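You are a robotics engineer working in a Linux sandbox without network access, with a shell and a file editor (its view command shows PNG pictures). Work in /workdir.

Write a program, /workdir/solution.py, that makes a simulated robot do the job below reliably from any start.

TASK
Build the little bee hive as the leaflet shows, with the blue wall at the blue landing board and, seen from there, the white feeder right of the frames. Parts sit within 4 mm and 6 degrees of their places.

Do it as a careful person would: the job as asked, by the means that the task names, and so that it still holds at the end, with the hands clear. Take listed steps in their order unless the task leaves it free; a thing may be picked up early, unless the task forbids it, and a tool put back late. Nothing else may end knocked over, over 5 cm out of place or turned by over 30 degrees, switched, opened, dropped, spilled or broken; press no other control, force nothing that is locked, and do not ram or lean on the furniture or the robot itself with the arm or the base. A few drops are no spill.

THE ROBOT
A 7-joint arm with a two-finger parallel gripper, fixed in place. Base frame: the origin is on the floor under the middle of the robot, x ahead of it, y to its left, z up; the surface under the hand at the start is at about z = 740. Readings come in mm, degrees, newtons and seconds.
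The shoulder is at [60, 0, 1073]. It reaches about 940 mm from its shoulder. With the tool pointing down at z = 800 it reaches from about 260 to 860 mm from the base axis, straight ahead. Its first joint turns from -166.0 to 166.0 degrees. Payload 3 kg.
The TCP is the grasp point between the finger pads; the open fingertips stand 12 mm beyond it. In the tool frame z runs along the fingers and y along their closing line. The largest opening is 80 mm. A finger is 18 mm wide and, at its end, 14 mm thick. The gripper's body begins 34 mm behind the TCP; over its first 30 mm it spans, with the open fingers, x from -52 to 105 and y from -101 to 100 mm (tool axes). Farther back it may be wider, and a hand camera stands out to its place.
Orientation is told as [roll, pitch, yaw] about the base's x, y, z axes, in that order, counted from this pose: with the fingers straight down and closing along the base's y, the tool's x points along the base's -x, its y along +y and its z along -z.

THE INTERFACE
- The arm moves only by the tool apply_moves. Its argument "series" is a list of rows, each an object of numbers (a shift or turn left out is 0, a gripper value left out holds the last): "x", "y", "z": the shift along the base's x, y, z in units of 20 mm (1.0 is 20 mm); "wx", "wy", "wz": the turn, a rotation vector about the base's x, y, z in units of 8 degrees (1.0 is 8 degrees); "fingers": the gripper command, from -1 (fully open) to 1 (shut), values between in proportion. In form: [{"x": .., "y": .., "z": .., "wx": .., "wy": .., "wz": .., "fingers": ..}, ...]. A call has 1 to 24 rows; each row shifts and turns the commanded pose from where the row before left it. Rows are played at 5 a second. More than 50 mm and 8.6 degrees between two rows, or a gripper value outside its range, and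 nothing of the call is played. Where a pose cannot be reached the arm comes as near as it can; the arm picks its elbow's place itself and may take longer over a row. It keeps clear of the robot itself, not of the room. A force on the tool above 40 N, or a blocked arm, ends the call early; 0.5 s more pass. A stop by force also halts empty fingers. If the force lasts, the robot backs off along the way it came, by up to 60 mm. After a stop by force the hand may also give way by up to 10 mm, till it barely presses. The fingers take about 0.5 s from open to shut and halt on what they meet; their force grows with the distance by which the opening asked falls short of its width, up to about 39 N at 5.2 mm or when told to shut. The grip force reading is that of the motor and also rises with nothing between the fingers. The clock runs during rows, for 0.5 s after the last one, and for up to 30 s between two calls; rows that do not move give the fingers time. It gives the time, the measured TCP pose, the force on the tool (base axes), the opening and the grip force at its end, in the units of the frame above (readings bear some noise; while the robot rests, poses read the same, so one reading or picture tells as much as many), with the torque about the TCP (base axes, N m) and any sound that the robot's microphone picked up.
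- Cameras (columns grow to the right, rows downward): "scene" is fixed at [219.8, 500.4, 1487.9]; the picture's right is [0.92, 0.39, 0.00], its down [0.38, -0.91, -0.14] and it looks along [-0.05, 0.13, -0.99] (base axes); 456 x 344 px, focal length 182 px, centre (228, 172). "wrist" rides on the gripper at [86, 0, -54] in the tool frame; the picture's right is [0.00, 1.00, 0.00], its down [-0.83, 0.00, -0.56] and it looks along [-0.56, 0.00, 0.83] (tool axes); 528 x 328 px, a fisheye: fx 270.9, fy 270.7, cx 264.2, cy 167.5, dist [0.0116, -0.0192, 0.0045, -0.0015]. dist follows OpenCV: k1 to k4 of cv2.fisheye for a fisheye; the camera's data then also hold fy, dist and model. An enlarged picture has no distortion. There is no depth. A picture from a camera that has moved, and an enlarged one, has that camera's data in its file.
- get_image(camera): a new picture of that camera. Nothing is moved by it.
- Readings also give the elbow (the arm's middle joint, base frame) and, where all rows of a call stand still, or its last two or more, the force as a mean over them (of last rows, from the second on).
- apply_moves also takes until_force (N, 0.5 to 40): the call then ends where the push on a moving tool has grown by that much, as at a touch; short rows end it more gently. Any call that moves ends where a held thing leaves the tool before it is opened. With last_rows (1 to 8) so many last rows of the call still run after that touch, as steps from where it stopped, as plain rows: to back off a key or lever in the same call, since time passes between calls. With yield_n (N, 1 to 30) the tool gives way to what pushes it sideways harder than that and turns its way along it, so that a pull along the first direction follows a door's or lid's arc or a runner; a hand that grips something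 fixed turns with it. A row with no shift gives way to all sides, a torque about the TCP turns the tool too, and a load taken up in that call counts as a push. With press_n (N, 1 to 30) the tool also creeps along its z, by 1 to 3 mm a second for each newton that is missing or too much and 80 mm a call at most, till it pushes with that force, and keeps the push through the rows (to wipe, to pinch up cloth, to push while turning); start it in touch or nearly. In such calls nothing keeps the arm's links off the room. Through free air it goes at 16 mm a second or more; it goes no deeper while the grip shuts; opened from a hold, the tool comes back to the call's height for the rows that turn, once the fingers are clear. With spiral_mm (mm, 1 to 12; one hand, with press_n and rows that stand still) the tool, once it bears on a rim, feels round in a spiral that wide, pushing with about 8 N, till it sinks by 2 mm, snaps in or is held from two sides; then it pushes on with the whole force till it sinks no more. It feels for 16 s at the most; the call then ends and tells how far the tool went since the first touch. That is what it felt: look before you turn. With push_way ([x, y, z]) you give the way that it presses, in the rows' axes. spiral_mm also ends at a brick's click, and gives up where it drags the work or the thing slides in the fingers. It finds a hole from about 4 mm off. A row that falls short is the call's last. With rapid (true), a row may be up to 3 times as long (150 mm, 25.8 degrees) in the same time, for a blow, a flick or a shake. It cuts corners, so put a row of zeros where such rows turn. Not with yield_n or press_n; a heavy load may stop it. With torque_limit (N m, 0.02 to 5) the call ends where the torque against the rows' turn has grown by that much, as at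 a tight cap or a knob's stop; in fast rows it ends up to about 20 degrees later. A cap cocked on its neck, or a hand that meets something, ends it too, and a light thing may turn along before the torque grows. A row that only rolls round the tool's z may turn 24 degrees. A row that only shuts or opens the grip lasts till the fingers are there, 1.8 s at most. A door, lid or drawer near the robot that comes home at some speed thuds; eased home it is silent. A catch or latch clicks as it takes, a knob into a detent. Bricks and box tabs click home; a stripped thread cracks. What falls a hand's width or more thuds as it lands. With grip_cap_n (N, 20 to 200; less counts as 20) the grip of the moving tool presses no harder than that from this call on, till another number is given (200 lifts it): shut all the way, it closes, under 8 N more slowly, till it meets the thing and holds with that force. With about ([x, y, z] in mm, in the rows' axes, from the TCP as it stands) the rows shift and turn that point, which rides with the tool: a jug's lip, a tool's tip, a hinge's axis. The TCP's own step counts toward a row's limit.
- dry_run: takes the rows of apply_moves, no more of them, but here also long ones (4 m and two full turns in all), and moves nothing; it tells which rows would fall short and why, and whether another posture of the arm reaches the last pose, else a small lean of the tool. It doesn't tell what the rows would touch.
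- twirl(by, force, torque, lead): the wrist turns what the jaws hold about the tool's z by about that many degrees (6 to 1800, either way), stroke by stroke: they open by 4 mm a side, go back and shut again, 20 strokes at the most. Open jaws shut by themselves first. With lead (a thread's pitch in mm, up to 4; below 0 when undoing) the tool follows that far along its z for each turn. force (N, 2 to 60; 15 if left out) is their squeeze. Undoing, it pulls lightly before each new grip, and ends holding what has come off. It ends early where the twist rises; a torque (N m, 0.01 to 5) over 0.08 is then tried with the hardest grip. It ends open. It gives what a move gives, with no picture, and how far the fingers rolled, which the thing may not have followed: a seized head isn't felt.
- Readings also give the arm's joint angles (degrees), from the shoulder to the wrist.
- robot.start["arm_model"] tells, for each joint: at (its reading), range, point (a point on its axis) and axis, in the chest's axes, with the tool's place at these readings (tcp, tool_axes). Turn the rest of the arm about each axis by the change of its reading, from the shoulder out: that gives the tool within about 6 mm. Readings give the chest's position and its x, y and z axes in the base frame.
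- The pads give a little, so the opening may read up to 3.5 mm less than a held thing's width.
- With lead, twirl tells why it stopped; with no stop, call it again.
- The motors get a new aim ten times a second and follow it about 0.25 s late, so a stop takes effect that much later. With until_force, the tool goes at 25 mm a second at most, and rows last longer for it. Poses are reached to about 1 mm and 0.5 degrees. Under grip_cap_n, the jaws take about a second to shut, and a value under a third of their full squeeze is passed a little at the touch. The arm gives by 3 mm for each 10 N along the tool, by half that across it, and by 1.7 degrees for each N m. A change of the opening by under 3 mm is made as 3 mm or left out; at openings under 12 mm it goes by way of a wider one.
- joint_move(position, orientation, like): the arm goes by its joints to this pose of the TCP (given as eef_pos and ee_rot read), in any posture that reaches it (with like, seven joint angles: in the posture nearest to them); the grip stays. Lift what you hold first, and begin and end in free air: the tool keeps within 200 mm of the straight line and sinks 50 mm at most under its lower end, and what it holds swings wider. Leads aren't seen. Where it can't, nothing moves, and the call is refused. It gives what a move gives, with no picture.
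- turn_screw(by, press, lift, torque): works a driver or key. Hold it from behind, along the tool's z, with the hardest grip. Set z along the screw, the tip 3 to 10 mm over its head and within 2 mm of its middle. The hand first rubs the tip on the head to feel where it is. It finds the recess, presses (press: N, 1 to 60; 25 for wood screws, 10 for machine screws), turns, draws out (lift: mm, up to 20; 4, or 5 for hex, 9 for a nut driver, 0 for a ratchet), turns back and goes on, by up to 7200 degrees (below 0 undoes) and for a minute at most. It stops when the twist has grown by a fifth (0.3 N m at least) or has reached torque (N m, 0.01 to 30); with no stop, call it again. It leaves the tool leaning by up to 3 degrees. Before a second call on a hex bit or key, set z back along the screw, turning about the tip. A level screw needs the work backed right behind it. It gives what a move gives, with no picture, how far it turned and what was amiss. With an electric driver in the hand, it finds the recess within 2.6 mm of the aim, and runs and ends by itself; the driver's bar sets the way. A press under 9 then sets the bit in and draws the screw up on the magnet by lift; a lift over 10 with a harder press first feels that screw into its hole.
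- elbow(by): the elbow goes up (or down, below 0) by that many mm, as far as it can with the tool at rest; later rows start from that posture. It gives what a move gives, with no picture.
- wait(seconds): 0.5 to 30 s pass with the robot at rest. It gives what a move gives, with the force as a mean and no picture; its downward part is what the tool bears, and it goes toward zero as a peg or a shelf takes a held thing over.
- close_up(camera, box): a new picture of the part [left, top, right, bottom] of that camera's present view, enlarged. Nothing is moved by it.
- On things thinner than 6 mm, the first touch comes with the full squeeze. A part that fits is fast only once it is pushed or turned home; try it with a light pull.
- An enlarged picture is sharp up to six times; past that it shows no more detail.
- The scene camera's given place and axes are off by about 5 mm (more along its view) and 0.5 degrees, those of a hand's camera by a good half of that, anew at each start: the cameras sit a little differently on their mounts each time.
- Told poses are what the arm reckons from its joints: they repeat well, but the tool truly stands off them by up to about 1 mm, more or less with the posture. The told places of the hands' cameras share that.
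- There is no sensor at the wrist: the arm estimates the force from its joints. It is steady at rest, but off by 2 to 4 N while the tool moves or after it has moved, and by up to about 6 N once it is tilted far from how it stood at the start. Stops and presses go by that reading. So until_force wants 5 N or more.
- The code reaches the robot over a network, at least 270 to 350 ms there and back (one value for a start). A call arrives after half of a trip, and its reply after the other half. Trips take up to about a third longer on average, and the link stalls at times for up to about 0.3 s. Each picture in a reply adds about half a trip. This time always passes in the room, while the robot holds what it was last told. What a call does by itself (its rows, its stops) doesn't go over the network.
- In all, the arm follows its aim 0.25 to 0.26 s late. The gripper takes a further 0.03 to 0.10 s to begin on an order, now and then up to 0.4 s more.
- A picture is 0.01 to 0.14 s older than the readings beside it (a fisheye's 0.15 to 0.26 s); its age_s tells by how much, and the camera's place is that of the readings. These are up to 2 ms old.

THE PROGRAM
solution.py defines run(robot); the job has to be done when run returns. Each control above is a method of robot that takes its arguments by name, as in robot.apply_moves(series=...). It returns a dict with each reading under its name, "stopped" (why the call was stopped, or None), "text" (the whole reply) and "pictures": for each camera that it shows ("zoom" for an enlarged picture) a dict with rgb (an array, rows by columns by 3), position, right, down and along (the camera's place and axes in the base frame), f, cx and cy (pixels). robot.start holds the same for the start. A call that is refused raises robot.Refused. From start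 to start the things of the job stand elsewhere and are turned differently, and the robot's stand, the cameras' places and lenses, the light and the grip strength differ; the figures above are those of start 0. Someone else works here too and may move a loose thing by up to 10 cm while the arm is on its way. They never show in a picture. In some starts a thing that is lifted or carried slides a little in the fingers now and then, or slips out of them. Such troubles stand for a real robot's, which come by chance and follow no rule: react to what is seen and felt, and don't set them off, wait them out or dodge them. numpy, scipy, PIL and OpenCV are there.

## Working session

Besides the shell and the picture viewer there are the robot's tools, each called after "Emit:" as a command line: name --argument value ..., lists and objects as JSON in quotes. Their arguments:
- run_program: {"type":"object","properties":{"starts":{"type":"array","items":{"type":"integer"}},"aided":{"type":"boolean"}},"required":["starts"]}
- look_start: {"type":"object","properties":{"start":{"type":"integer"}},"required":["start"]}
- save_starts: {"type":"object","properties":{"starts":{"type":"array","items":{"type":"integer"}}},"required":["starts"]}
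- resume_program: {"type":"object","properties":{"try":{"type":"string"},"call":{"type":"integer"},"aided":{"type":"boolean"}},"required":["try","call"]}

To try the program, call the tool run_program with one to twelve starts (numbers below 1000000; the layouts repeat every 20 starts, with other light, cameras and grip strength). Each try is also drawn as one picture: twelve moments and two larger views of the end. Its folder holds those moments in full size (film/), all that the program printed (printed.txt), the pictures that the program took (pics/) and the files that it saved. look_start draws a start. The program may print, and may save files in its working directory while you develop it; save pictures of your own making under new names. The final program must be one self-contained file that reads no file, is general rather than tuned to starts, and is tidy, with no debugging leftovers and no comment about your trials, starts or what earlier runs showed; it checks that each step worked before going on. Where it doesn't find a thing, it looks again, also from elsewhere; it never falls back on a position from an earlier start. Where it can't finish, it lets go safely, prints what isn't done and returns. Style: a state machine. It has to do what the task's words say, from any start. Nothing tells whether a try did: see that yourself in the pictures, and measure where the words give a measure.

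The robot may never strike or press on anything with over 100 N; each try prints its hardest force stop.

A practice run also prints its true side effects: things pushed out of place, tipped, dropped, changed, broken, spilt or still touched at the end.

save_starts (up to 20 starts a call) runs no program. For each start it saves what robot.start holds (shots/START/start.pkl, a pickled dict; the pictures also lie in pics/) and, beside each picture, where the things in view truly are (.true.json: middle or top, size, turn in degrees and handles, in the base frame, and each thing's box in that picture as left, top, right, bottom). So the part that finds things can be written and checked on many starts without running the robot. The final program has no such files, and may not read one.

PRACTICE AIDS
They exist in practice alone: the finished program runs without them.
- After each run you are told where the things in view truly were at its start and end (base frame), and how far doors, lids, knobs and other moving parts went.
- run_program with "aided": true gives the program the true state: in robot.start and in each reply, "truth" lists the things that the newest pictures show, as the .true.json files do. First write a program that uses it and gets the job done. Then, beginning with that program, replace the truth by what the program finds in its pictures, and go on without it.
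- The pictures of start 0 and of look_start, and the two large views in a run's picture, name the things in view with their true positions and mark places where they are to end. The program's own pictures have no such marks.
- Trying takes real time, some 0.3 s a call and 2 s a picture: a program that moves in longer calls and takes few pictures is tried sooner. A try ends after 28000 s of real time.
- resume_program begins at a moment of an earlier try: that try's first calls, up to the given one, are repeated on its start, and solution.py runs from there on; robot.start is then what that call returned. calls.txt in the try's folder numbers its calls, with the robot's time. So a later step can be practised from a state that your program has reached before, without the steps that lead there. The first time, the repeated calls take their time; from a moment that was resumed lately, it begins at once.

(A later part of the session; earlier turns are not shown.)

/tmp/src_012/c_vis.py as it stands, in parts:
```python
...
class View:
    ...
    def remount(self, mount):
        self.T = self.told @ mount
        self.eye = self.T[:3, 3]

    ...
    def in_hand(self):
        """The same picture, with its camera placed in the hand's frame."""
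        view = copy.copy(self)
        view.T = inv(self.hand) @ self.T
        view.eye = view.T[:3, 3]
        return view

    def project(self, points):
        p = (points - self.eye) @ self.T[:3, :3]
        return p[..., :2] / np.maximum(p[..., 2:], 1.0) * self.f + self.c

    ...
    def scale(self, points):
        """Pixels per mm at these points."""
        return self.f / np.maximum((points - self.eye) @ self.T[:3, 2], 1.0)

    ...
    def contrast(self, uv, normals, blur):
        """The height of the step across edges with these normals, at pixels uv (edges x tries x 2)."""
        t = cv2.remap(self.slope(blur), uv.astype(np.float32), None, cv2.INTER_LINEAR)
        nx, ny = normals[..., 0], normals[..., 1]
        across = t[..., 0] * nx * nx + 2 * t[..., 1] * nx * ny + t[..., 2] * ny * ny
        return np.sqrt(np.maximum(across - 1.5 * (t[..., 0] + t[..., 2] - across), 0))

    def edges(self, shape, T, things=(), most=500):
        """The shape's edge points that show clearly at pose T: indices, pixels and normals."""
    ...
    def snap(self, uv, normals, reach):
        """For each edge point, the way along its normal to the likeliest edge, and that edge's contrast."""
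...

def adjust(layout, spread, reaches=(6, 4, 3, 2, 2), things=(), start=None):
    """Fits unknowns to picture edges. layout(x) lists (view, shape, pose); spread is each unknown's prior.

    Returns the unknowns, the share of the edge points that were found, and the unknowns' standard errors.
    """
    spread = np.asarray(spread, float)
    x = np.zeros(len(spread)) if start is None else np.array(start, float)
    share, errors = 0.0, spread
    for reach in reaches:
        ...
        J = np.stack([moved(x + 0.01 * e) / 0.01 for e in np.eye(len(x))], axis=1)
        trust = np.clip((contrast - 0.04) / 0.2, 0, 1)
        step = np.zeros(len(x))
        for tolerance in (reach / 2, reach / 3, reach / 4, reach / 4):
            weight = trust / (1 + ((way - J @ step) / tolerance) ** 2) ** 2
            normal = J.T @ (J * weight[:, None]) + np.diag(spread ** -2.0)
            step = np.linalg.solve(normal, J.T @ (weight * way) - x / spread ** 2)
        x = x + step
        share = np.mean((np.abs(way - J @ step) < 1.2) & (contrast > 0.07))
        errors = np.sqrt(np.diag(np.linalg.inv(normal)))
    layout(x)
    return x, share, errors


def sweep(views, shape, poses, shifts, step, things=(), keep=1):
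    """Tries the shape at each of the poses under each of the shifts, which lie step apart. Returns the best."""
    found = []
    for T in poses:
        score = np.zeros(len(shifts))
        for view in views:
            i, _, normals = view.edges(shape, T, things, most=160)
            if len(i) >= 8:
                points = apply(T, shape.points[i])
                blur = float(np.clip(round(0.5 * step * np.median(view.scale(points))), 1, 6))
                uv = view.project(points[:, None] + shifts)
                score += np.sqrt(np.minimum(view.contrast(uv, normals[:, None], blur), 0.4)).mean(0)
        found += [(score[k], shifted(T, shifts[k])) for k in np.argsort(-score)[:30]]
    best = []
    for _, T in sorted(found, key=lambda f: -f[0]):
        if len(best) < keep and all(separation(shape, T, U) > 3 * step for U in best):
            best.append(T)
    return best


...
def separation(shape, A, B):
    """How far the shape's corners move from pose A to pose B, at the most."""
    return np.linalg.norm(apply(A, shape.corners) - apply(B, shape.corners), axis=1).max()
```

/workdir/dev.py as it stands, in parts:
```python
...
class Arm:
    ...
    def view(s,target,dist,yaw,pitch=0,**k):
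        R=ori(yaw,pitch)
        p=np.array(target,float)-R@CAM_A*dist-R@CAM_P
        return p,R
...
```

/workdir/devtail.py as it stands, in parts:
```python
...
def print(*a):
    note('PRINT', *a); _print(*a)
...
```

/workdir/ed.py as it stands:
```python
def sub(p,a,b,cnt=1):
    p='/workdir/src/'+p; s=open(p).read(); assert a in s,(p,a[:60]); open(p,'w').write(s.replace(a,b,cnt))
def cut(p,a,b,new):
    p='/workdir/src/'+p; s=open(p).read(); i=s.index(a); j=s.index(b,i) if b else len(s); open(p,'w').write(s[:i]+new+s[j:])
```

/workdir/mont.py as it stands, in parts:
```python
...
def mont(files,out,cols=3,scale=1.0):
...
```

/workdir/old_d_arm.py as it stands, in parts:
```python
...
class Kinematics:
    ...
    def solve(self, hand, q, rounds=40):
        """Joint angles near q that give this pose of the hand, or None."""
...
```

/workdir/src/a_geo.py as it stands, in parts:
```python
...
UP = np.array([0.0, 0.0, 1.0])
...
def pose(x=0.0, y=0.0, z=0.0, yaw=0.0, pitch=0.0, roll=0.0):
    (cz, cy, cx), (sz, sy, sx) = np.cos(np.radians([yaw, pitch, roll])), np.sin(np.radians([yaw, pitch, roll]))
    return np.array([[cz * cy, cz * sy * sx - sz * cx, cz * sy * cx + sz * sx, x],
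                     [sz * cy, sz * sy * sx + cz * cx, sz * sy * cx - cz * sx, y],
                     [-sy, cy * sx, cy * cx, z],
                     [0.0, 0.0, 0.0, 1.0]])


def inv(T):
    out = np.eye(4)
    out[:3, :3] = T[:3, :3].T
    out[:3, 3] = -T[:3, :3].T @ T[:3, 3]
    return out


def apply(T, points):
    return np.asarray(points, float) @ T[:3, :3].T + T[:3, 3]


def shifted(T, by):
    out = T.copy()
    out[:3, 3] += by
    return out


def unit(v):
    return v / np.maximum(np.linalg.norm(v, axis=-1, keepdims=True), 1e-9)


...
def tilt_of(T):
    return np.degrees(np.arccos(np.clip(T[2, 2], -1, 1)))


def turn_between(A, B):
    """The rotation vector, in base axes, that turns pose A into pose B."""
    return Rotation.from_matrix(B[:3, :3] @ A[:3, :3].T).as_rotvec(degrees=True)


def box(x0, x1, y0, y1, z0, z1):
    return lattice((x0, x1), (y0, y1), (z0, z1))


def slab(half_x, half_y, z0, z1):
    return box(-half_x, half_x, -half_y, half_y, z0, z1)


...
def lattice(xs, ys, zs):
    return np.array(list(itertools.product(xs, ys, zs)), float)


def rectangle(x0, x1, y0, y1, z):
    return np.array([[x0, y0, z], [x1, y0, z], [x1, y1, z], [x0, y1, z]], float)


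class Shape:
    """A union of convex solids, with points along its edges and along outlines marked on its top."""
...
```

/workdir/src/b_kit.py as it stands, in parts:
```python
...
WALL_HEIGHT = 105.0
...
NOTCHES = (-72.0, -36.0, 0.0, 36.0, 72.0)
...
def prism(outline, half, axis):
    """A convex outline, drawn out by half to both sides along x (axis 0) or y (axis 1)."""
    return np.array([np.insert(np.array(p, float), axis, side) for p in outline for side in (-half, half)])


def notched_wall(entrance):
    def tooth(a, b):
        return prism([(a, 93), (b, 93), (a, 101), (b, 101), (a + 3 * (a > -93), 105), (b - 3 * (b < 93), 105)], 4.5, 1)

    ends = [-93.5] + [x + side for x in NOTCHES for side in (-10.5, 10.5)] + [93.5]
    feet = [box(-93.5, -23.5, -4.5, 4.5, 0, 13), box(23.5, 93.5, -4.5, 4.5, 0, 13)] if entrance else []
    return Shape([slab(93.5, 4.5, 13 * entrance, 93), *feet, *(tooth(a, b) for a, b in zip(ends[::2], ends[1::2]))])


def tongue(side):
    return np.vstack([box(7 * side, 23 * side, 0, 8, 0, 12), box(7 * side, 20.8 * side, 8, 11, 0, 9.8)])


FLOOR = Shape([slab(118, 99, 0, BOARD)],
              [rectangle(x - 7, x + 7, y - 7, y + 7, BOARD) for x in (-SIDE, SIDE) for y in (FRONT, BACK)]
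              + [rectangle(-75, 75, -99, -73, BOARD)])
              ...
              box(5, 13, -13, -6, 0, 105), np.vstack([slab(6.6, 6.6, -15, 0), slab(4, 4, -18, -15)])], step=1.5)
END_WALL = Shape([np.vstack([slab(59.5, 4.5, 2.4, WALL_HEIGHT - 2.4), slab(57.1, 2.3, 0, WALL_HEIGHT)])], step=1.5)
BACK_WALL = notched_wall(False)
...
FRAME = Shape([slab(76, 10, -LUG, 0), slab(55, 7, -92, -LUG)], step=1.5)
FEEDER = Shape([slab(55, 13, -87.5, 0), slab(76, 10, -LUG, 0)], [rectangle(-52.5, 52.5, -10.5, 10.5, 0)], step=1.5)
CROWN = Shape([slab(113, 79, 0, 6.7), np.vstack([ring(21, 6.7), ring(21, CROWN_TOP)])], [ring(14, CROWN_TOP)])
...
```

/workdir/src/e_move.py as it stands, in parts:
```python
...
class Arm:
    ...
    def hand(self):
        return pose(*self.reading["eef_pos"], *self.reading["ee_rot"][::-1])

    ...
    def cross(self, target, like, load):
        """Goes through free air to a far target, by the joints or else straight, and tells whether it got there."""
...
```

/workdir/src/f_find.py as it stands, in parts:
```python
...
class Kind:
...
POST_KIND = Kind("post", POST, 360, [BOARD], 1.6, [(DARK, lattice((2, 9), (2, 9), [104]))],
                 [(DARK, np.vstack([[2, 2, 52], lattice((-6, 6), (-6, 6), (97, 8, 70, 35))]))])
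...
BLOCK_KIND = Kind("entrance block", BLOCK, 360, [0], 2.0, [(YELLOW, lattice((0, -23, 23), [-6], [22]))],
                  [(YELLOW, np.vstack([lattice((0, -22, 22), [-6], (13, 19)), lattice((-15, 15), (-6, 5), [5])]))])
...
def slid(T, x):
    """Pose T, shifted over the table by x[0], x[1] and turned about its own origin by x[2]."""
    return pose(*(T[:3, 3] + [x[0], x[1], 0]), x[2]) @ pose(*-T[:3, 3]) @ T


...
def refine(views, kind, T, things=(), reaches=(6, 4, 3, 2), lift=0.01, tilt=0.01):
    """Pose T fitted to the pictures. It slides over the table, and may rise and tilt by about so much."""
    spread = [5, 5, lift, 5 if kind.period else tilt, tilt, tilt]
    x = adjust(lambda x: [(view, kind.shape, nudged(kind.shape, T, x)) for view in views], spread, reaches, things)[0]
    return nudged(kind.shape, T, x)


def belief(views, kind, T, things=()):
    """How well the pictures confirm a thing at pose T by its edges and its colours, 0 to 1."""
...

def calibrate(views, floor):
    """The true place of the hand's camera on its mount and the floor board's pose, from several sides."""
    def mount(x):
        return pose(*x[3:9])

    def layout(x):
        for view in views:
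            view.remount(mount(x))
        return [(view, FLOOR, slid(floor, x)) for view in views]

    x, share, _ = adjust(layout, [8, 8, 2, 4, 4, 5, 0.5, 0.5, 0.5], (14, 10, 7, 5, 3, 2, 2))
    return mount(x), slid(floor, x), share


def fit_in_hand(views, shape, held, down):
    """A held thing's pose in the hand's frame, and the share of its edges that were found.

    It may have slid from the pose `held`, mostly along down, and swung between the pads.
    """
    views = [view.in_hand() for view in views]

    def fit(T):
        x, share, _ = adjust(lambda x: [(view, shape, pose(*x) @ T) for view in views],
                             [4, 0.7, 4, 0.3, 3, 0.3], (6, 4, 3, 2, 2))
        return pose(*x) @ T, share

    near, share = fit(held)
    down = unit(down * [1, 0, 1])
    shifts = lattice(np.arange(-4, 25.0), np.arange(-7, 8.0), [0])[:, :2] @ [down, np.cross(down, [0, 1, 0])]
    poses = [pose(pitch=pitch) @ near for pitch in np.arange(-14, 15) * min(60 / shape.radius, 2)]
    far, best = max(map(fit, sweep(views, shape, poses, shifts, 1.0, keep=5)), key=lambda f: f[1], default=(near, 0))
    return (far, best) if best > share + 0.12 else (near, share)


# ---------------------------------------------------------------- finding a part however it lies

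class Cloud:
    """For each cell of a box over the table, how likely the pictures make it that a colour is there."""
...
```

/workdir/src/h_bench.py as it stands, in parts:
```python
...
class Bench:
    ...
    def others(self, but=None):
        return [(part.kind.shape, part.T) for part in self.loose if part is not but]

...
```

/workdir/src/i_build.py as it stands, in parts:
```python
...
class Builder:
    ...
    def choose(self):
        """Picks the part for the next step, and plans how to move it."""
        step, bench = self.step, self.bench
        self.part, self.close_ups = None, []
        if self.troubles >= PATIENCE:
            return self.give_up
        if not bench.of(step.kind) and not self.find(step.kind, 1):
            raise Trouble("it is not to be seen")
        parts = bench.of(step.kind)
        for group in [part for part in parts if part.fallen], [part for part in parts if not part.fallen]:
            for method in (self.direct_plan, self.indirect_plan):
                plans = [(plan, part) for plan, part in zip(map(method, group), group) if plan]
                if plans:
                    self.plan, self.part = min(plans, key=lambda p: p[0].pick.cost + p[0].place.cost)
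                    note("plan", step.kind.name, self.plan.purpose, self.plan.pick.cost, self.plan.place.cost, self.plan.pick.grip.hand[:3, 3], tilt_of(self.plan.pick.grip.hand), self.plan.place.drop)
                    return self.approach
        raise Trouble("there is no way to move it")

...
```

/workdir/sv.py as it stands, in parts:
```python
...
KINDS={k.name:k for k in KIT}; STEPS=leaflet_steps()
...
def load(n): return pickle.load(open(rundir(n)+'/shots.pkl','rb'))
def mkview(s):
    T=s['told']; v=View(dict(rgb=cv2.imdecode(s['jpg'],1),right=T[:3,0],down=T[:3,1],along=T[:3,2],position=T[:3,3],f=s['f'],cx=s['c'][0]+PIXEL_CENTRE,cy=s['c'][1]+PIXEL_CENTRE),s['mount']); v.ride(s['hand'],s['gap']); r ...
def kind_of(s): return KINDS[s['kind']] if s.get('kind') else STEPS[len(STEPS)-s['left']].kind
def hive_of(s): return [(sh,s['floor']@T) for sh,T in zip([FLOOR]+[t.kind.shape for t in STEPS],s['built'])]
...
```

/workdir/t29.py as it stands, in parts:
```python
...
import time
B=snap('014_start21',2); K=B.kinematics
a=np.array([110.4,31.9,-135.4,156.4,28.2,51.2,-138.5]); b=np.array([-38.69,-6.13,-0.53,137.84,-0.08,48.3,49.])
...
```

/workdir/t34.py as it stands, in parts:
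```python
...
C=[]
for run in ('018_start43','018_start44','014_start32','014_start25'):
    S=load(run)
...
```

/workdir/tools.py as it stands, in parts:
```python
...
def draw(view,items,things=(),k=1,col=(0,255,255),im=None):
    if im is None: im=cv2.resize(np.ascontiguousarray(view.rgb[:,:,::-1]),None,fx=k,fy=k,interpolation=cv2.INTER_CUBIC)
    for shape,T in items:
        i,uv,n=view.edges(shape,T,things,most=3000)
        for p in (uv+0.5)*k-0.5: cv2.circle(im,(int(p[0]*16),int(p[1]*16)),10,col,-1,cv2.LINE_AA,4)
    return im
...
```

View /workdir/pics/m.png

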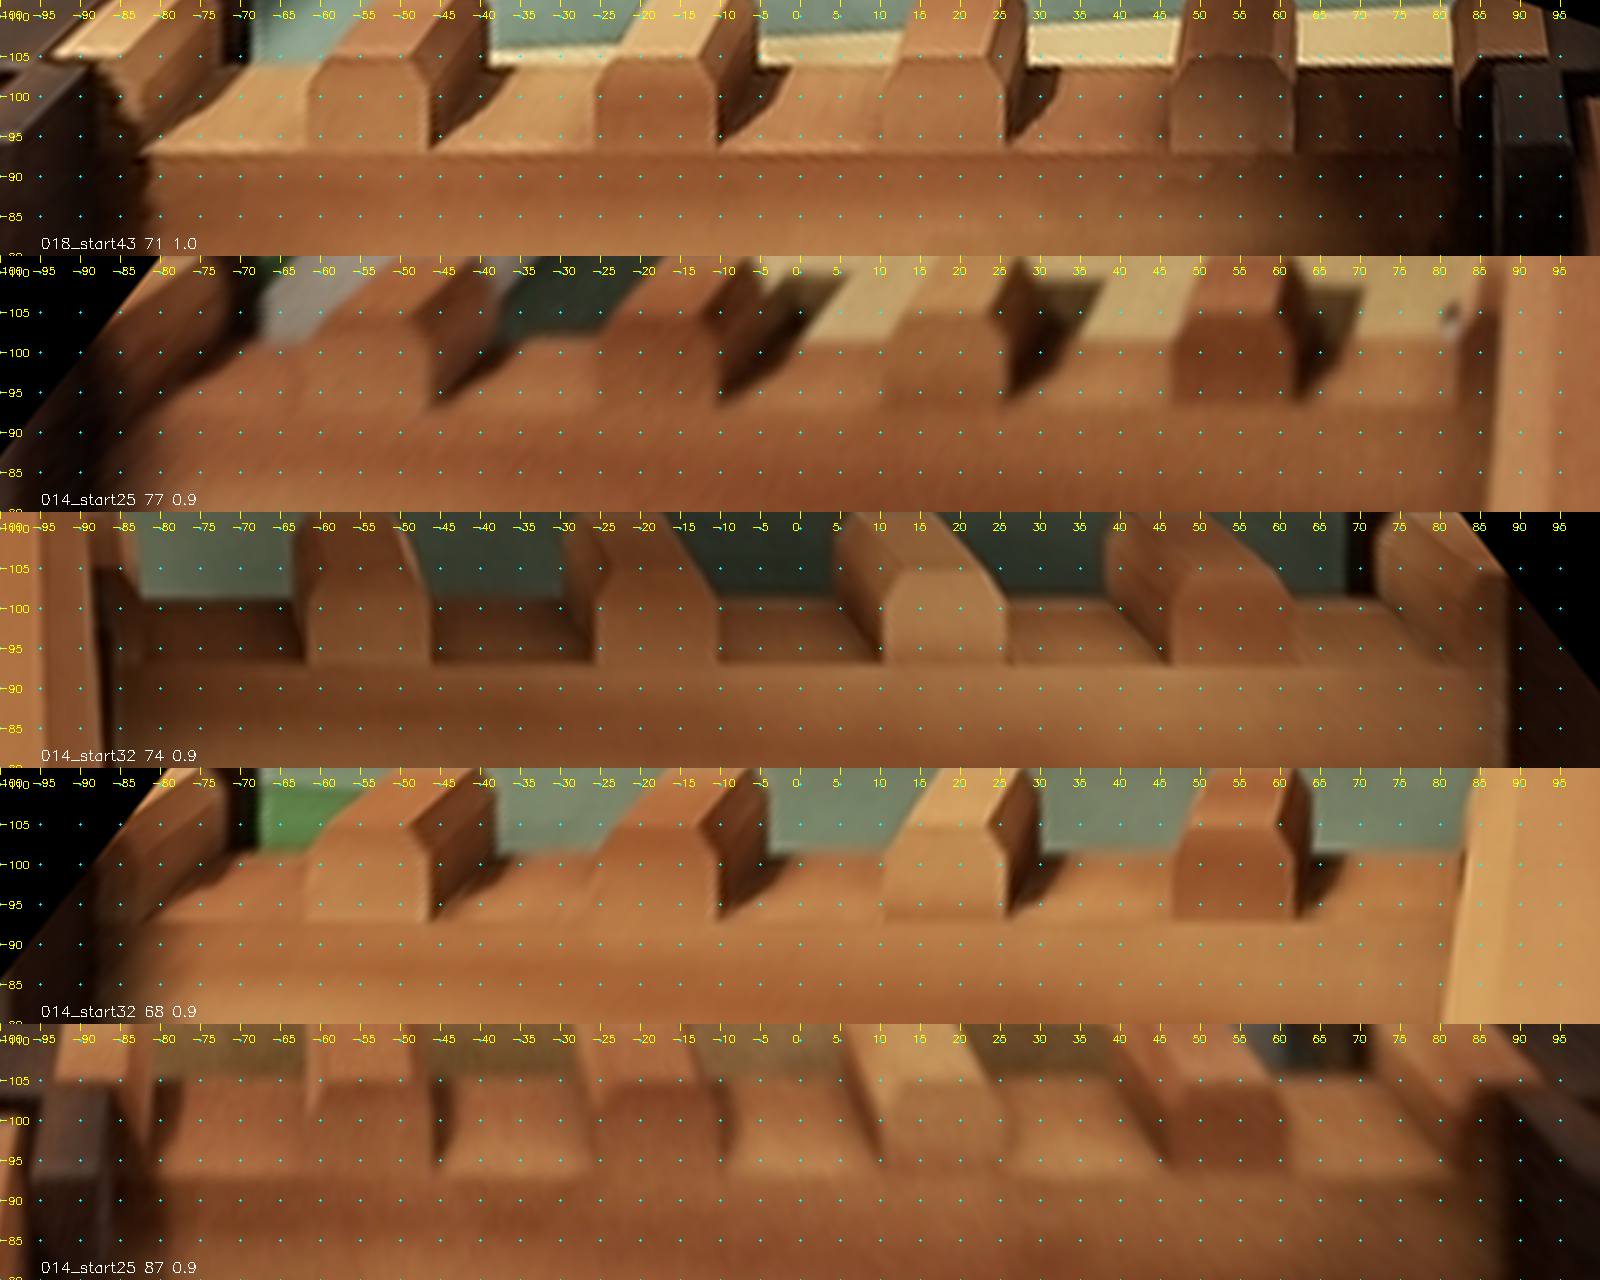

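```bash
cd /workdir && cat > t35.py <<'E'
from sv import *
runs=('018_start43','018_start44','014_start32','014_start25','014_start21')
want=sys.argv[1:]
acc={}
for run in runs:
    S=load(run)
    for i,s in enumerate(S):
        if s['name'] not in('approach','verify') or s['kind'] is None: continue
        kind=kind_of(s)
        if not any(w in kind.name for w in want): continue
        sh=kind.shape; v=mkview(s); things=hive_of(s)+[(KINDS[n].shape,T) for n,T in s['loose'] if np.linalg.norm(T-s['part'])>1e-6]
        T=refine([v],kind,shifted(s['part'],0.0*UP),things,(9,6,4,3,2))
        if belief([v],kind,T,things)<0.55: continue
        j,uv,n=v.edges(sh,T,things,most=3000); P=apply(T,sh.points[j]); sc=v.scale(P)
        if np.median(sc)<1.2: continue
        way,con=v.snap(uv,n,max(3,int(1.6*np.median(sc))))
        J=np.stack([np.sum((v.project(P+0.01*T[:3,k])-uv)*n,1)/0.01 for k in range(3)],1)
        for a,w,c,g,k in zip(j,way,con,J,sc):
            t=np.abs(sh.tangents[a]); p=sh.points[a]; foot=p-sh.tangents[a]*(p@sh.tangents[a])
            sg=np.where((np.abs(foot)>1e-6)&(foot<0)&np.array([kind is not POST_KIND,kind not in(POST_KIND,BLOCK_KIND),False]),-1,1)
            key=(kind.name.replace('blue','notched'),tuple(np.round(foot*sg,1)+0.),tuple(np.round(t,1)))
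            acc.setdefault(key,[]).append(np.r_[g*sg/k,w/k,c])
for key,r in sorted(acc.items()):
    r=np.array(r); ok=r[:,4]>0.07
    if len(r)<25: continue
    A,b=r[ok,:3],r[ok,3]; w=np.ones(len(b)); d=np.zeros(3)
    for _ in range(5):
        d=np.linalg.solve(A.T@(A*w[:,None])+0.03*max(len(b),1)*np.eye(3),A.T@(w*b)); w=1/(1+((b-A@d)/0.3)**2)
    if np.abs(d).max()>0.33 or ok.mean()<0.5: print(key[0][:8],np.array(key[1]),'xyz'[int(np.argmax(key[2]))],len(r),f'{ok.mean():.2f}',d)
E
OMP_NUM_THREADS=1 python t35.py post wall block frame feeder
```

```text
end wall [ 57.1   0.  105. ] y 156 0.93 [0.41 0.   0.17]
entrance [  0. -12.   0.] x 210 1.00 [-0.    0.35 -0.24]
feeder [ 0.  10.5  0. ] x 2100 0.98 [ 0.   -0.59 -0.03]
feeder [55.  0.  0.] y 120 0.97 [ 0.46 -0.   -0.1 ]
feeder [76.  0.  0.] y 390 0.93 [ 0.06  0.   -0.37]
frame [ 76.    0.  -11.4] y 689 0.98 [-0.34 -0.   -0.04]
notched  [ 13.5   0.  105. ] y 240 0.64 [-0.51 -0.    0.24]
notched  [ 22.5   0.  105. ] y 240 0.72 [ 0.46 -0.    0.3 ]
notched  [ 49.5   0.  105. ] y 240 0.64 [-0.67 -0.    0.3 ]
notched  [ 58.5   0.  105. ] y 240 0.65 [0.37 0.   0.2 ]
notched  [ 82.5   0.  101. ] y 232 0.88 [-0.42  0.    0.1 ]
notched  [ 85.5   0.  105. ] y 220 0.69 [-0.78  0.    0.09]
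notched  [ 93.5   0.  105. ] y 216 0.98 [-0.12 -0.    0.34]
post [-6.6  0.   0. ] y 294 0.87 [-0.44 -0.   -0.15]
post [13.  0.  0.] y 54 1.00 [-0.39  0.    0.1 ]
```

```bash
cd /workdir && python - <<'E'
from ed import *
cut('b_kit.py','def notched_wall','def tongue','''def notched_wall(entrance):
    def tooth(a, b):
        top = a + 2.4 * (a > -93), b - 2.4 * (b < 93)
        return prism([(a, 93), (b, 93), (a, 101), (b, 101), (top[0], WALL_HEIGHT), (top[1], WALL_HEIGHT)], 4.5, 1)

    ends = [-93.4] + [x + side for x in NOTCHES for side in (-10.3, 10.3)] + [93.4]
    feet = [box(-93.4, -23.5, -4.5, 4.5, 0, 13), box(23.5, 93.4, -4.5, 4.5, 0, 13)] if entrance else []
    return Shape([slab(93.4, 4.5, 13 * entrance, 93), *feet, *(tooth(a, b) for a, b in zip(ends[::2], ends[1::2]))])


''')
sub('b_kit.py','slab(57.1, 2.3, 0, WALL_HEIGHT)','slab(57.4, 2.3, 0, WALL_HEIGHT)')
sub('b_kit.py','rectangle(-52.5, 52.5, -10.5, 10.5, 0)','rectangle(-52.5, 52.5, -10, 10, 0)')
sub('c_vis.py','''def adjust(layout''','''def leverage(normals):
    """Weights of edge points, 1 in all, by which edges of a rare direction count as much as the others."""
    weights = np.sum(normals @ np.linalg.inv(normals.T @ normals + 2 * np.eye(2)) * normals, axis=1)
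    return weights / weights.sum()


def adjust(layout''')
sub('c_vis.py','''        share = np.mean((np.abs(way - J @ step) < 1.2) & (contrast > 0.07))
''','''        share = leverage(np.vstack([normals for _, _, normals in seen])) @ (
            (np.abs(way - J @ step) < 1.5) & (contrast > 0.07))
''')
sub('c_vis.py','''score += np.sqrt(np.minimum(view.contrast(uv, normals[:, None], blur), 0.4)).mean(0)''','''score += leverage(normals) @ np.sqrt(np.minimum(view.contrast(uv, normals[:, None], blur), 0.4))''')
E
cat > t33.py <<'E'
from sv import *
S=load(sys.argv[1]); ims=[]; idx=eval(sys.argv[2])
for i in idx:
    s=S[i]; v=mkview(s); sh=kind_of(s).shape; ref=S[idx[0]]['held']
    looks,share=fit_in_hand([v],sh,ref,-v.hand[2,:3]); D=inv(ref)@looks; print(i,round(share,2),D[:3,3],turn_between(ref,looks))
    im=draw(v,[(sh,v.hand@looks)],[],2); ims.append(im[:,im.shape[1]//2-100:im.shape[1]//2+100])
mont(ims,'pics/m.png',len(ims),1)
E
python t33.py 018_start41 "[67,69,70,74,76,77,81,83]"; cat t26.py | head -40
```

```text
67 0.84 [ 5.41 -1.01 -5.06] [0.05 4.09 0.2 ]
69 0.92 [-0.89 -0.96 -0.44] [-0.03  0.53  0.2 ]
70 0.53 [  4.22  -0.27 -21.61] [ 0.06  2.62 -0.09]
74 0.88 [-4.02 -0.93 -0.73] [-0.05  0.95  0.21]
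76 0.89 [-8.98 -1.   -0.2 ] [-0.02 -2.27  0.22]
77 0.58 [  5.27  -0.37 -16.29] [ 0.03  5.16 -0.18]
81 0.84 [-6.48 -0.88 -1.  ] [-0.01  0.99  0.13]
83 0.95 [-6.42 -1.   -0.95] [0.   1.02 0.19]
from sv import *
import os,time
def work(run):
    S=load(run); out=[]; rng=np.random.default_rng(2); nominal=None
    for i,s in enumerate(S[:-1]):
        if s['name']=='grasp' and s['held'] is not None: nominal=s['held']
        if s['name']=='align' and S[i+1]['name']=='align' and S[i-1]['name']!='align':
            nominal=s['held']; V=[mkview(s),mkview(S[i+1])]; k=kind_of(s); V=V[:1] if k is BLOCK_KIND else V; down=-V[-1].hand[2,:3]; t=time.time()
            F=fit_in_hand(V,k.shape,nominal,down); t=time.time()-t
            off=pose(*(-down*rng.uniform(4,14)+[rng.uniform(-1,1),0,0])*[1,0,1],pitch=rng.uniform(-4,4))
            G=fit_in_hand(V,k.shape,off@nominal,down)
            out.append((run,i,k.name,nominal,F,off@nominal,G,t))
    return out
if __name__=='__main__':
    runs=[os.path.basename(d) for d in sorted(glob.glob('runs/*')) if os.path.exists(d+'/shots.pkl')]
    from multiprocessing import Pool
    with Pool(2) as p: R=sum(p.map(work,runs,1),[])
    pickle.dump(R,open('inhand.pkl','wb')); print(len(R),np.mean([r[-1] for r in R]))
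```

View /workdir/pics/m.png

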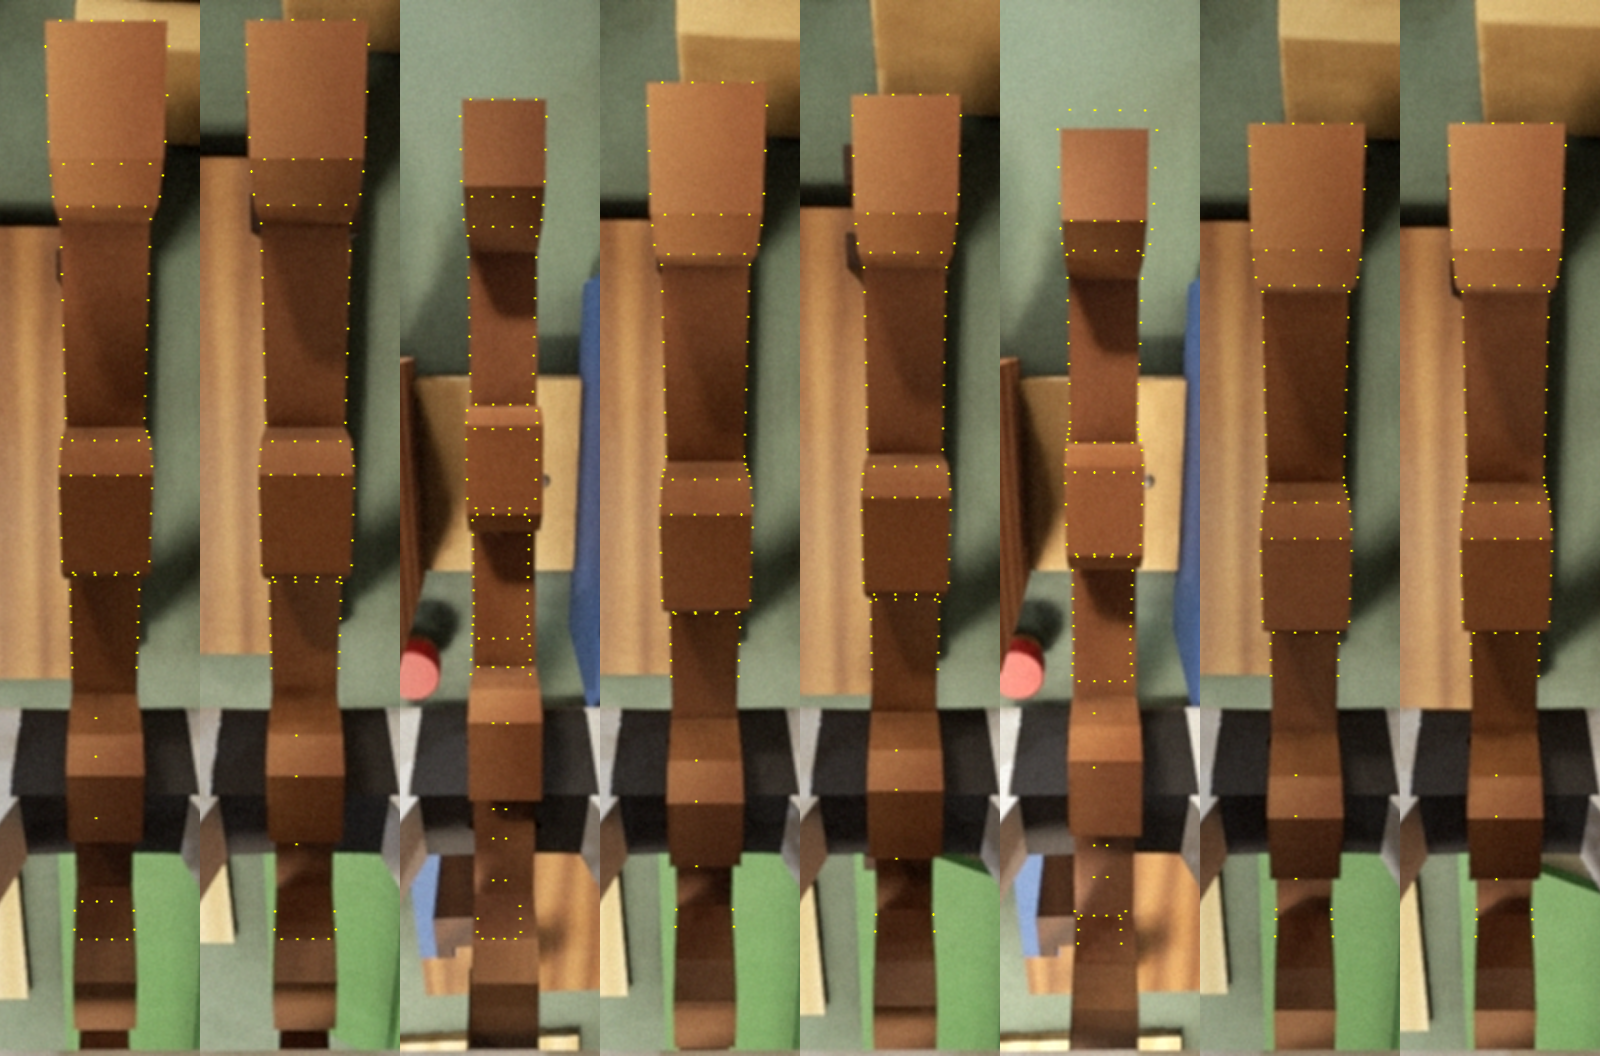

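```bash
cd /workdir && python - <<'E'
from ed import *
sub('b_kit.py','(a, 101), (b, 101)','(a, 100), (b, 100)')
cut('f_find.py','def calibrate','# ---------------------------------------------------------------- finding a part however','''def calibrate(views, floor):
    """From pictures of the floor board: the camera's true place on its mount, the arm's sag, the board's pose."""
    def layout(x):
        for view in views:
            view.remount(pose(*x[3:9]))
        return [(view, FLOOR, shifted(slid(floor, x), x[9] * UP)) for view in views]

    x = adjust(layout, [8, 8, 2, 4, 4, 8, 0.5, 0.5, 0.5, 0.6], (14, 10, 7, 5, 3, 2, 2))[0]
    return pose(*x[3:9]), x[9], slid(floor, x)


def fit_in_hand(views, shape, held, down):
    """A held thing's pose in the hand's frame, and the share of its edges that were found.

    It may have slid from the pose `held`, mostly along down, and swung between the pads. The farther
    a pose is from `held`, the better it has to fit.
    """
    def fit(T):
        x, share, _ = adjust(lambda x: [(view, shape, pose(*x) @ T) for view in views],
                             [2, 0.7, 2, 0.3, 1.5, 0.3], (6, 4, 3, 2, 2))
        return pose(*x) @ T, share

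    views, down = [view.in_hand() for view in views], unit(down * [1, 0, 1])
    best, share = fit(held)
    centred = shifted(held, [0, best[1, 3] - held[1, 3], 0])
    for step, ways, turns, margin in ((0.5, (-4, 5, 4), 2, 0.04), (1.0, (-6, 25, 8), 14, 0.12)):
        if share + margin < 0.95:
            shifts = step * lattice(range(*ways[:2]), range(-ways[2], ways[2] + 1), [0])[:, :2]
            poses = [pose(pitch=k * step * min(60 / shape.radius, 2)) @ centred for k in range(-turns, turns + 1)]
            starts = sweep(views, shape, poses, shifts @ [down, np.cross(down, [0, 1, 0])], step, keep=6)
            T, found = max(map(fit, starts), key=lambda f: f[1], default=(best, 0))
            if found > share + margin:
                best, share = T, found
    return best, share


''')
E
cat > t36.py <<'E'
from sv import *
import os
def recal(S):
    idx=[i for i,s in enumerate(S[:8]) if s['name']=='calibrate']; floor=S[idx[-1]+1]['floor']
    return calibrate([mkview(S[i]) for i in idx],floor)
def work(run):
    S=load(run); mount,sag,floor=recal(S); out=[f'{run} {mount[:3,3]} {sag:.2f}']
    for i,s in enumerate(S[:-1]):
        if s['name']=='align' and S[i-1]['name']=='approach':
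            k=kind_of(s)
            if not any(w in k.name for w in sys.argv[1].split(',')): continue
            line=f"{i:4d} {k.name[:7]:7s} p{tilt_of(s['hand']):3.0f}"; ref=s['held']; foot=k.shape.corners[:,2].min()*UP
            for j in range(i,i+3):
                if S[j]['name'] not in('align','enter'): break
                v=mkview(S[j]); v.remount(mount); looks,share=fit_in_hand([v],k.shape,ref,-v.hand[2,:3])
                d=apply(inv(ref)@looks,foot)-foot
                line+=f" |{share:.2f} {d[0]:5.1f}{d[1]:5.1f}{d[2]:5.1f}{turn_between(ref,looks)[1]:5.1f}"
                if j==i: ref=looks
            out.append(line)
    return '\n'.join(out)
if __name__=='__main__':
    from multiprocessing import Pool
    with Pool(2) as p: print('\n'.join(p.map(work,sys.argv[2:],1)))
E
OMP_NUM_THREADS=1 python t36.py wall 018_start41 018_start43 018_start44 014_start21 014_start25 014_start32
```

```text
018_start41 [-0.24 -2.22  4.52] 0.69
  67 notched p 15 |0.87  -0.8 -0.9 -0.1  0.7 |0.97   0.2 -0.2 -0.1  0.1 |0.92  -0.1 -0.2  0.3 -0.1
  74 notched p 15 |0.91  -4.9 -1.0  0.4  0.6 |0.82   0.6 -0.1 -0.4  0.4 |0.94  -1.1 -0.1 -2.6 -1.0
  81 notched p 15 |0.87  -6.7 -1.0 -0.3  1.0 |0.79   0.3 -0.1 -0.1  0.2 |0.92   0.2 -0.2 -0.0  0.1
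  87 end wal p 40 |0.84  -7.6 -0.7  4.1 -3.5 |0.83  -0.0  0.2  0.5  0.3 |0.83  -0.3  0.1  1.1  0.5
018_start43 [ 0.18  0.66 -2.62] 0.61
  51 notched p 15 |0.89   0.8 -0.4  0.9  0.7 |0.86  -0.1 -0.1  0.0 -0.0 |0.90   0.1  0.0  0.0  0.0
  57 end wal p 30 |0.80   0.6 -0.3  1.6  0.5 |0.83   0.5 -0.0  1.0  0.4 |0.79   0.0  0.2 -1.2 -0.1
  63 end wal p 40 |0.88  -0.4 -0.2 -0.2  0.1 |0.84   0.5  0.1 -0.3  0.3 |0.83   0.0  0.1 -0.1  0.1
  69 blue wa p 15 |0.97   0.3 -0.3  0.7  0.7 |0.94  -0.0 -0.0 -0.0 -0.0 |0.96   0.0 -0.0 -0.0  0.0
018_start44 [-2.01  1.11 -6.46] 0.36
  49 notched p 15 |0.87  -1.5  0.5  0.0  0.2 |0.92  -0.1 -0.1  0.0 -0.1 |0.87  -0.1 -0.2  0.0 -0.0
  55 end wal p 30 |0.87   0.5  0.6  1.0  0.6 |0.85   0.4  0.1 -0.3  0.3 |0.87   0.2  0.0  0.9  0.2
  61 end wal p 30 |0.75   0.6  0.6 -0.4  0.6 |0.78   0.7  0.1 -0.3  0.4 |0.75   0.8  0.1 -0.2  0.5
  67 blue wa p  0 |0.82   0.2 -0.4  0.5  0.1 |0.82  -0.0  0.1  0.0  0.0 |0.83   0.0  0.1  0.0 -0.0
014_start21 [1.85 0.4  0.62] 0.46
  49 notched p 15 |0.95   0.6 -0.4  0.7  0.2 |0.89   0.0 -0.1  0.0  0.0 |0.96  -0.0 -0.0 -0.0 -0.0
  55 end wal p 40 |0.91  -0.9 -0.2  0.3 -0.4 |0.91   0.1  0.1  0.0  0.1 |0.90  -0.5  0.1  0.6 -0.1
  61 end wal p 40 |0.88  -1.5 -0.2  0.3 -0.6 |0.89  -0.3  0.1  0.1 -0.1 |0.91  -0.5  0.1  0.3 -0.0
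  67 blue wa p  0 |0.85   0.7 -0.3  0.6 -0.0 |0.86  -0.0  0.0 -0.0 -0.0 |0.86  -0.1  0.1  0.0 -0.0
014_start25 [-1.81  0.6   7.4 ] 0.44
  69 notched p  0 |0.76  -0.7 -0.7  0.4  0.2 |0.82  -0.1 -0.0 -0.0  0.1 |0.83  -0.1 -0.0 -0.0  0.1
  75 end wal p  0 |0.67  -2.5 -0.7 -1.8  1.8 |0.59  -0.2 -0.0 -0.1  0.1 |0.77   3.0  0.2  1.6 -1.8
  81 end wal p 15 |0.67   0.3 -0.5  2.4 -0.2 |0.68   0.3 -0.1  1.4 -0.3 |0.72   0.4 -0.2  0.4 -0.3
  87 blue wa p 15 |0.77   0.3 -0.7  0.0 -0.1 |0.77   0.1 -0.1  0.1 -0.1 |0.78   0.1 -0.1  0.1 -0.0
014_start32 [ 1.66 -3.33  3.33] 0.26
  60 notched p 15 |0.91   0.3 -0.3 -0.3  0.5 |0.90   0.0 -0.0 -0.0  0.0 |0.94  -0.0 -0.0  0.0 -0.0
  66 end wal p  0 |0.77  -0.1  0.1  0.2 -0.2 |0.77  -0.2 -0.0 -0.0  0.1 |0.89   0.1  0.0  0.1 -0.1
  72 end wal p  0 |0.89   0.0  0.1 -0.0 -0.4 |0.89  -0.1  0.0 -0.0  0.0 |0.87   0.4 -0.0  0.2 -0.2
  82 blue wa p  0 |0.78  -0.6  0.1  0.3  0.1 |0.78  -0.1  0.0  0.0  0.0 |0.78  -0.0  0.0  0.0  0.0
```

```bash
cd /workdir && cat > t37.py <<'E'
from sv import *
from t36 import recal
def stages(views,shape,held,down):
    def fit(T):
        x, share, _ = adjust(lambda x: [(view, shape, pose(*x) @ T) for view in views],[2, 0.7, 2, 0.3, 1.5, 0.3], (6, 4, 3, 2, 2))
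        return pose(*x) @ T, share
    views, down = [view.in_hand() for view in views], unit(down * [1, 0, 1])
    out=[fit(held)]; centred = shifted(held, [0, out[0][0][1, 3] - held[1, 3], 0])
    for step, ways, turns in ((0.5, (-4, 5, 4), 2), (1.0, (-6, 25, 8), 14)):
        shifts = step * lattice(range(*ways[:2]), range(-ways[2], ways[2] + 1), [0])[:, :2]
        poses = [pose(pitch=k * step * min(60 / shape.radius, 2)) @ centred for k in range(-turns, turns + 1)]
        starts = sweep(views, shape, poses, shifts @ [down, np.cross(down, [0, 1, 0])], step, keep=6)
        out.append(max(map(fit, starts), key=lambda f: f[1]))
    return out
def work(run):
    S=load(run); mount,sag,floor=recal(S); out=[]; rng=np.random.default_rng(1)
    for i,s in enumerate(S[:-1]):
        if s['name']=='align' and S[i-1]['name']=='approach':
            k=kind_of(s)
            if not any(w in k.name for w in sys.argv[1].split(',')): continue
            V=[mkview(S[j]) for j in (i,i+1)]; [v.remount(mount) for v in V]; down=-V[0].hand[2,:3]
            line=f"{run[-2:]}{i:4d} p{tilt_of(s['hand']):3.0f}"; ref=s['held']
            for off in (np.eye(4),pose(*(-down*rng.uniform(4,14))*[1,0,1],pitch=rng.uniform(-4,4)),pose(pitch=rng.choice([-4,4]))):
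                line+=' | '+' '.join(f'{sh:.2f}/{separation(k.shape,ref,T):4.1f}' for T,sh in stages(V,k.shape,off@ref,down))
            out.append(line)
    return '\n'.join(out)
if __name__=='__main__':
    from multiprocessing import Pool
    with Pool(2) as p: print('\n'.join(p.map(work,sys.argv[2:],1)))
E
OMP_NUM_THREADS=1 python t37.py end 018_start41 018_start43 018_start44 014_start21 014_start25 014_start32; python sv.py 018_start41 "[87]" 1 1; cat > t33.py <<'E'
from sv import *
from t36 import recal
ims=[]
for run,i in eval(sys.argv[1]):
    S=load(run); s=S[i]; v=mkview(s); v.remount(recal(S)[0]); sh=kind_of(s).shape
    for it in ([],[(sh,v.hand@s['held'])]):
        im=draw(v,it,[],2); ims.append(im[:,im.shape[1]//2-95:im.shape[1]//2+95])
mont(ims,'pics/m.png',len(ims),1)
E
python t33.py "[('018_start41',88),('014_start25',76),('014_start25',82),('014_start32',67)]"
```

```text
41  87 p 40 | 0.60/ 4.9 0.61/ 4.8 0.84/13.5 | 0.31/ 5.1 0.32/ 4.7 0.84/13.2 | 0.84/ 7.7 0.84/ 7.3 0.84/17.0
43  57 p 30 | 0.83/ 3.3 0.83/ 3.9 0.64/14.1 | 0.80/ 6.4 0.81/ 7.2 0.64/ 7.5 | 0.82/ 6.2 0.83/ 4.9 0.62/12.0
43  63 p 40 | 0.86/ 1.0 0.86/ 1.5 0.86/ 8.0 | 0.75/12.5 0.77/11.5 0.86/ 8.9 | 0.86/ 4.3 0.86/ 4.6 0.86/ 8.3
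44  55 p 30 | 0.84/ 2.5 0.85/ 3.5 0.59/ 9.7 | 0.45/23.6 0.85/ 3.9 0.59/14.0 | 0.86/ 6.0 0.86/ 6.1 0.59/ 9.1
44  61 p 30 | 0.75/ 1.9 0.77/ 2.8 0.73/ 7.2 | 0.39/19.2 0.72/11.6 0.60/20.7 | 0.79/ 6.1 0.80/ 7.5 0.73/ 7.0
21  55 p 40 | 0.90/ 0.9 0.91/ 1.0 0.91/ 5.8 | 0.43/ 4.1 0.78/ 4.1 0.91/ 4.3 | 0.91/ 4.2 0.91/ 4.0 0.90/ 7.4
21  61 p 40 | 0.78/ 0.9 0.90/ 3.1 0.91/ 8.5 | 0.89/12.2 0.90/11.5 0.91/ 5.8 | 0.91/ 5.4 0.91/ 4.2 0.90/ 7.2
25  75 p  0 | 0.59/ 4.5 0.62/ 4.4 0.62/ 4.6 | 0.28/13.8 0.40/12.5 0.69/ 1.6 | 0.68/ 1.4 0.68/ 1.4 0.71/ 1.4
25  81 p 15 | 0.67/ 3.5 0.68/ 3.3 0.68/ 3.0 | 0.47/14.5 0.47/14.6 0.79/ 1.1 | 0.48/ 3.7 0.67/ 3.8 0.69/ 3.2
32  66 p  0 | 0.76/ 0.5 0.79/ 0.6 0.78/ 0.8 | 0.45/11.4 0.45/10.9 0.78/ 0.7 | 0.53/10.0 0.79/ 0.9 0.87/ 4.1
32  72 p  0 | 0.89/ 0.8 0.89/ 0.8 0.89/ 0.9 | 0.54/12.3 0.50/12.2 0.75/18.7 | 0.89/ 0.8 0.89/ 0.9 0.89/ 0.8
```

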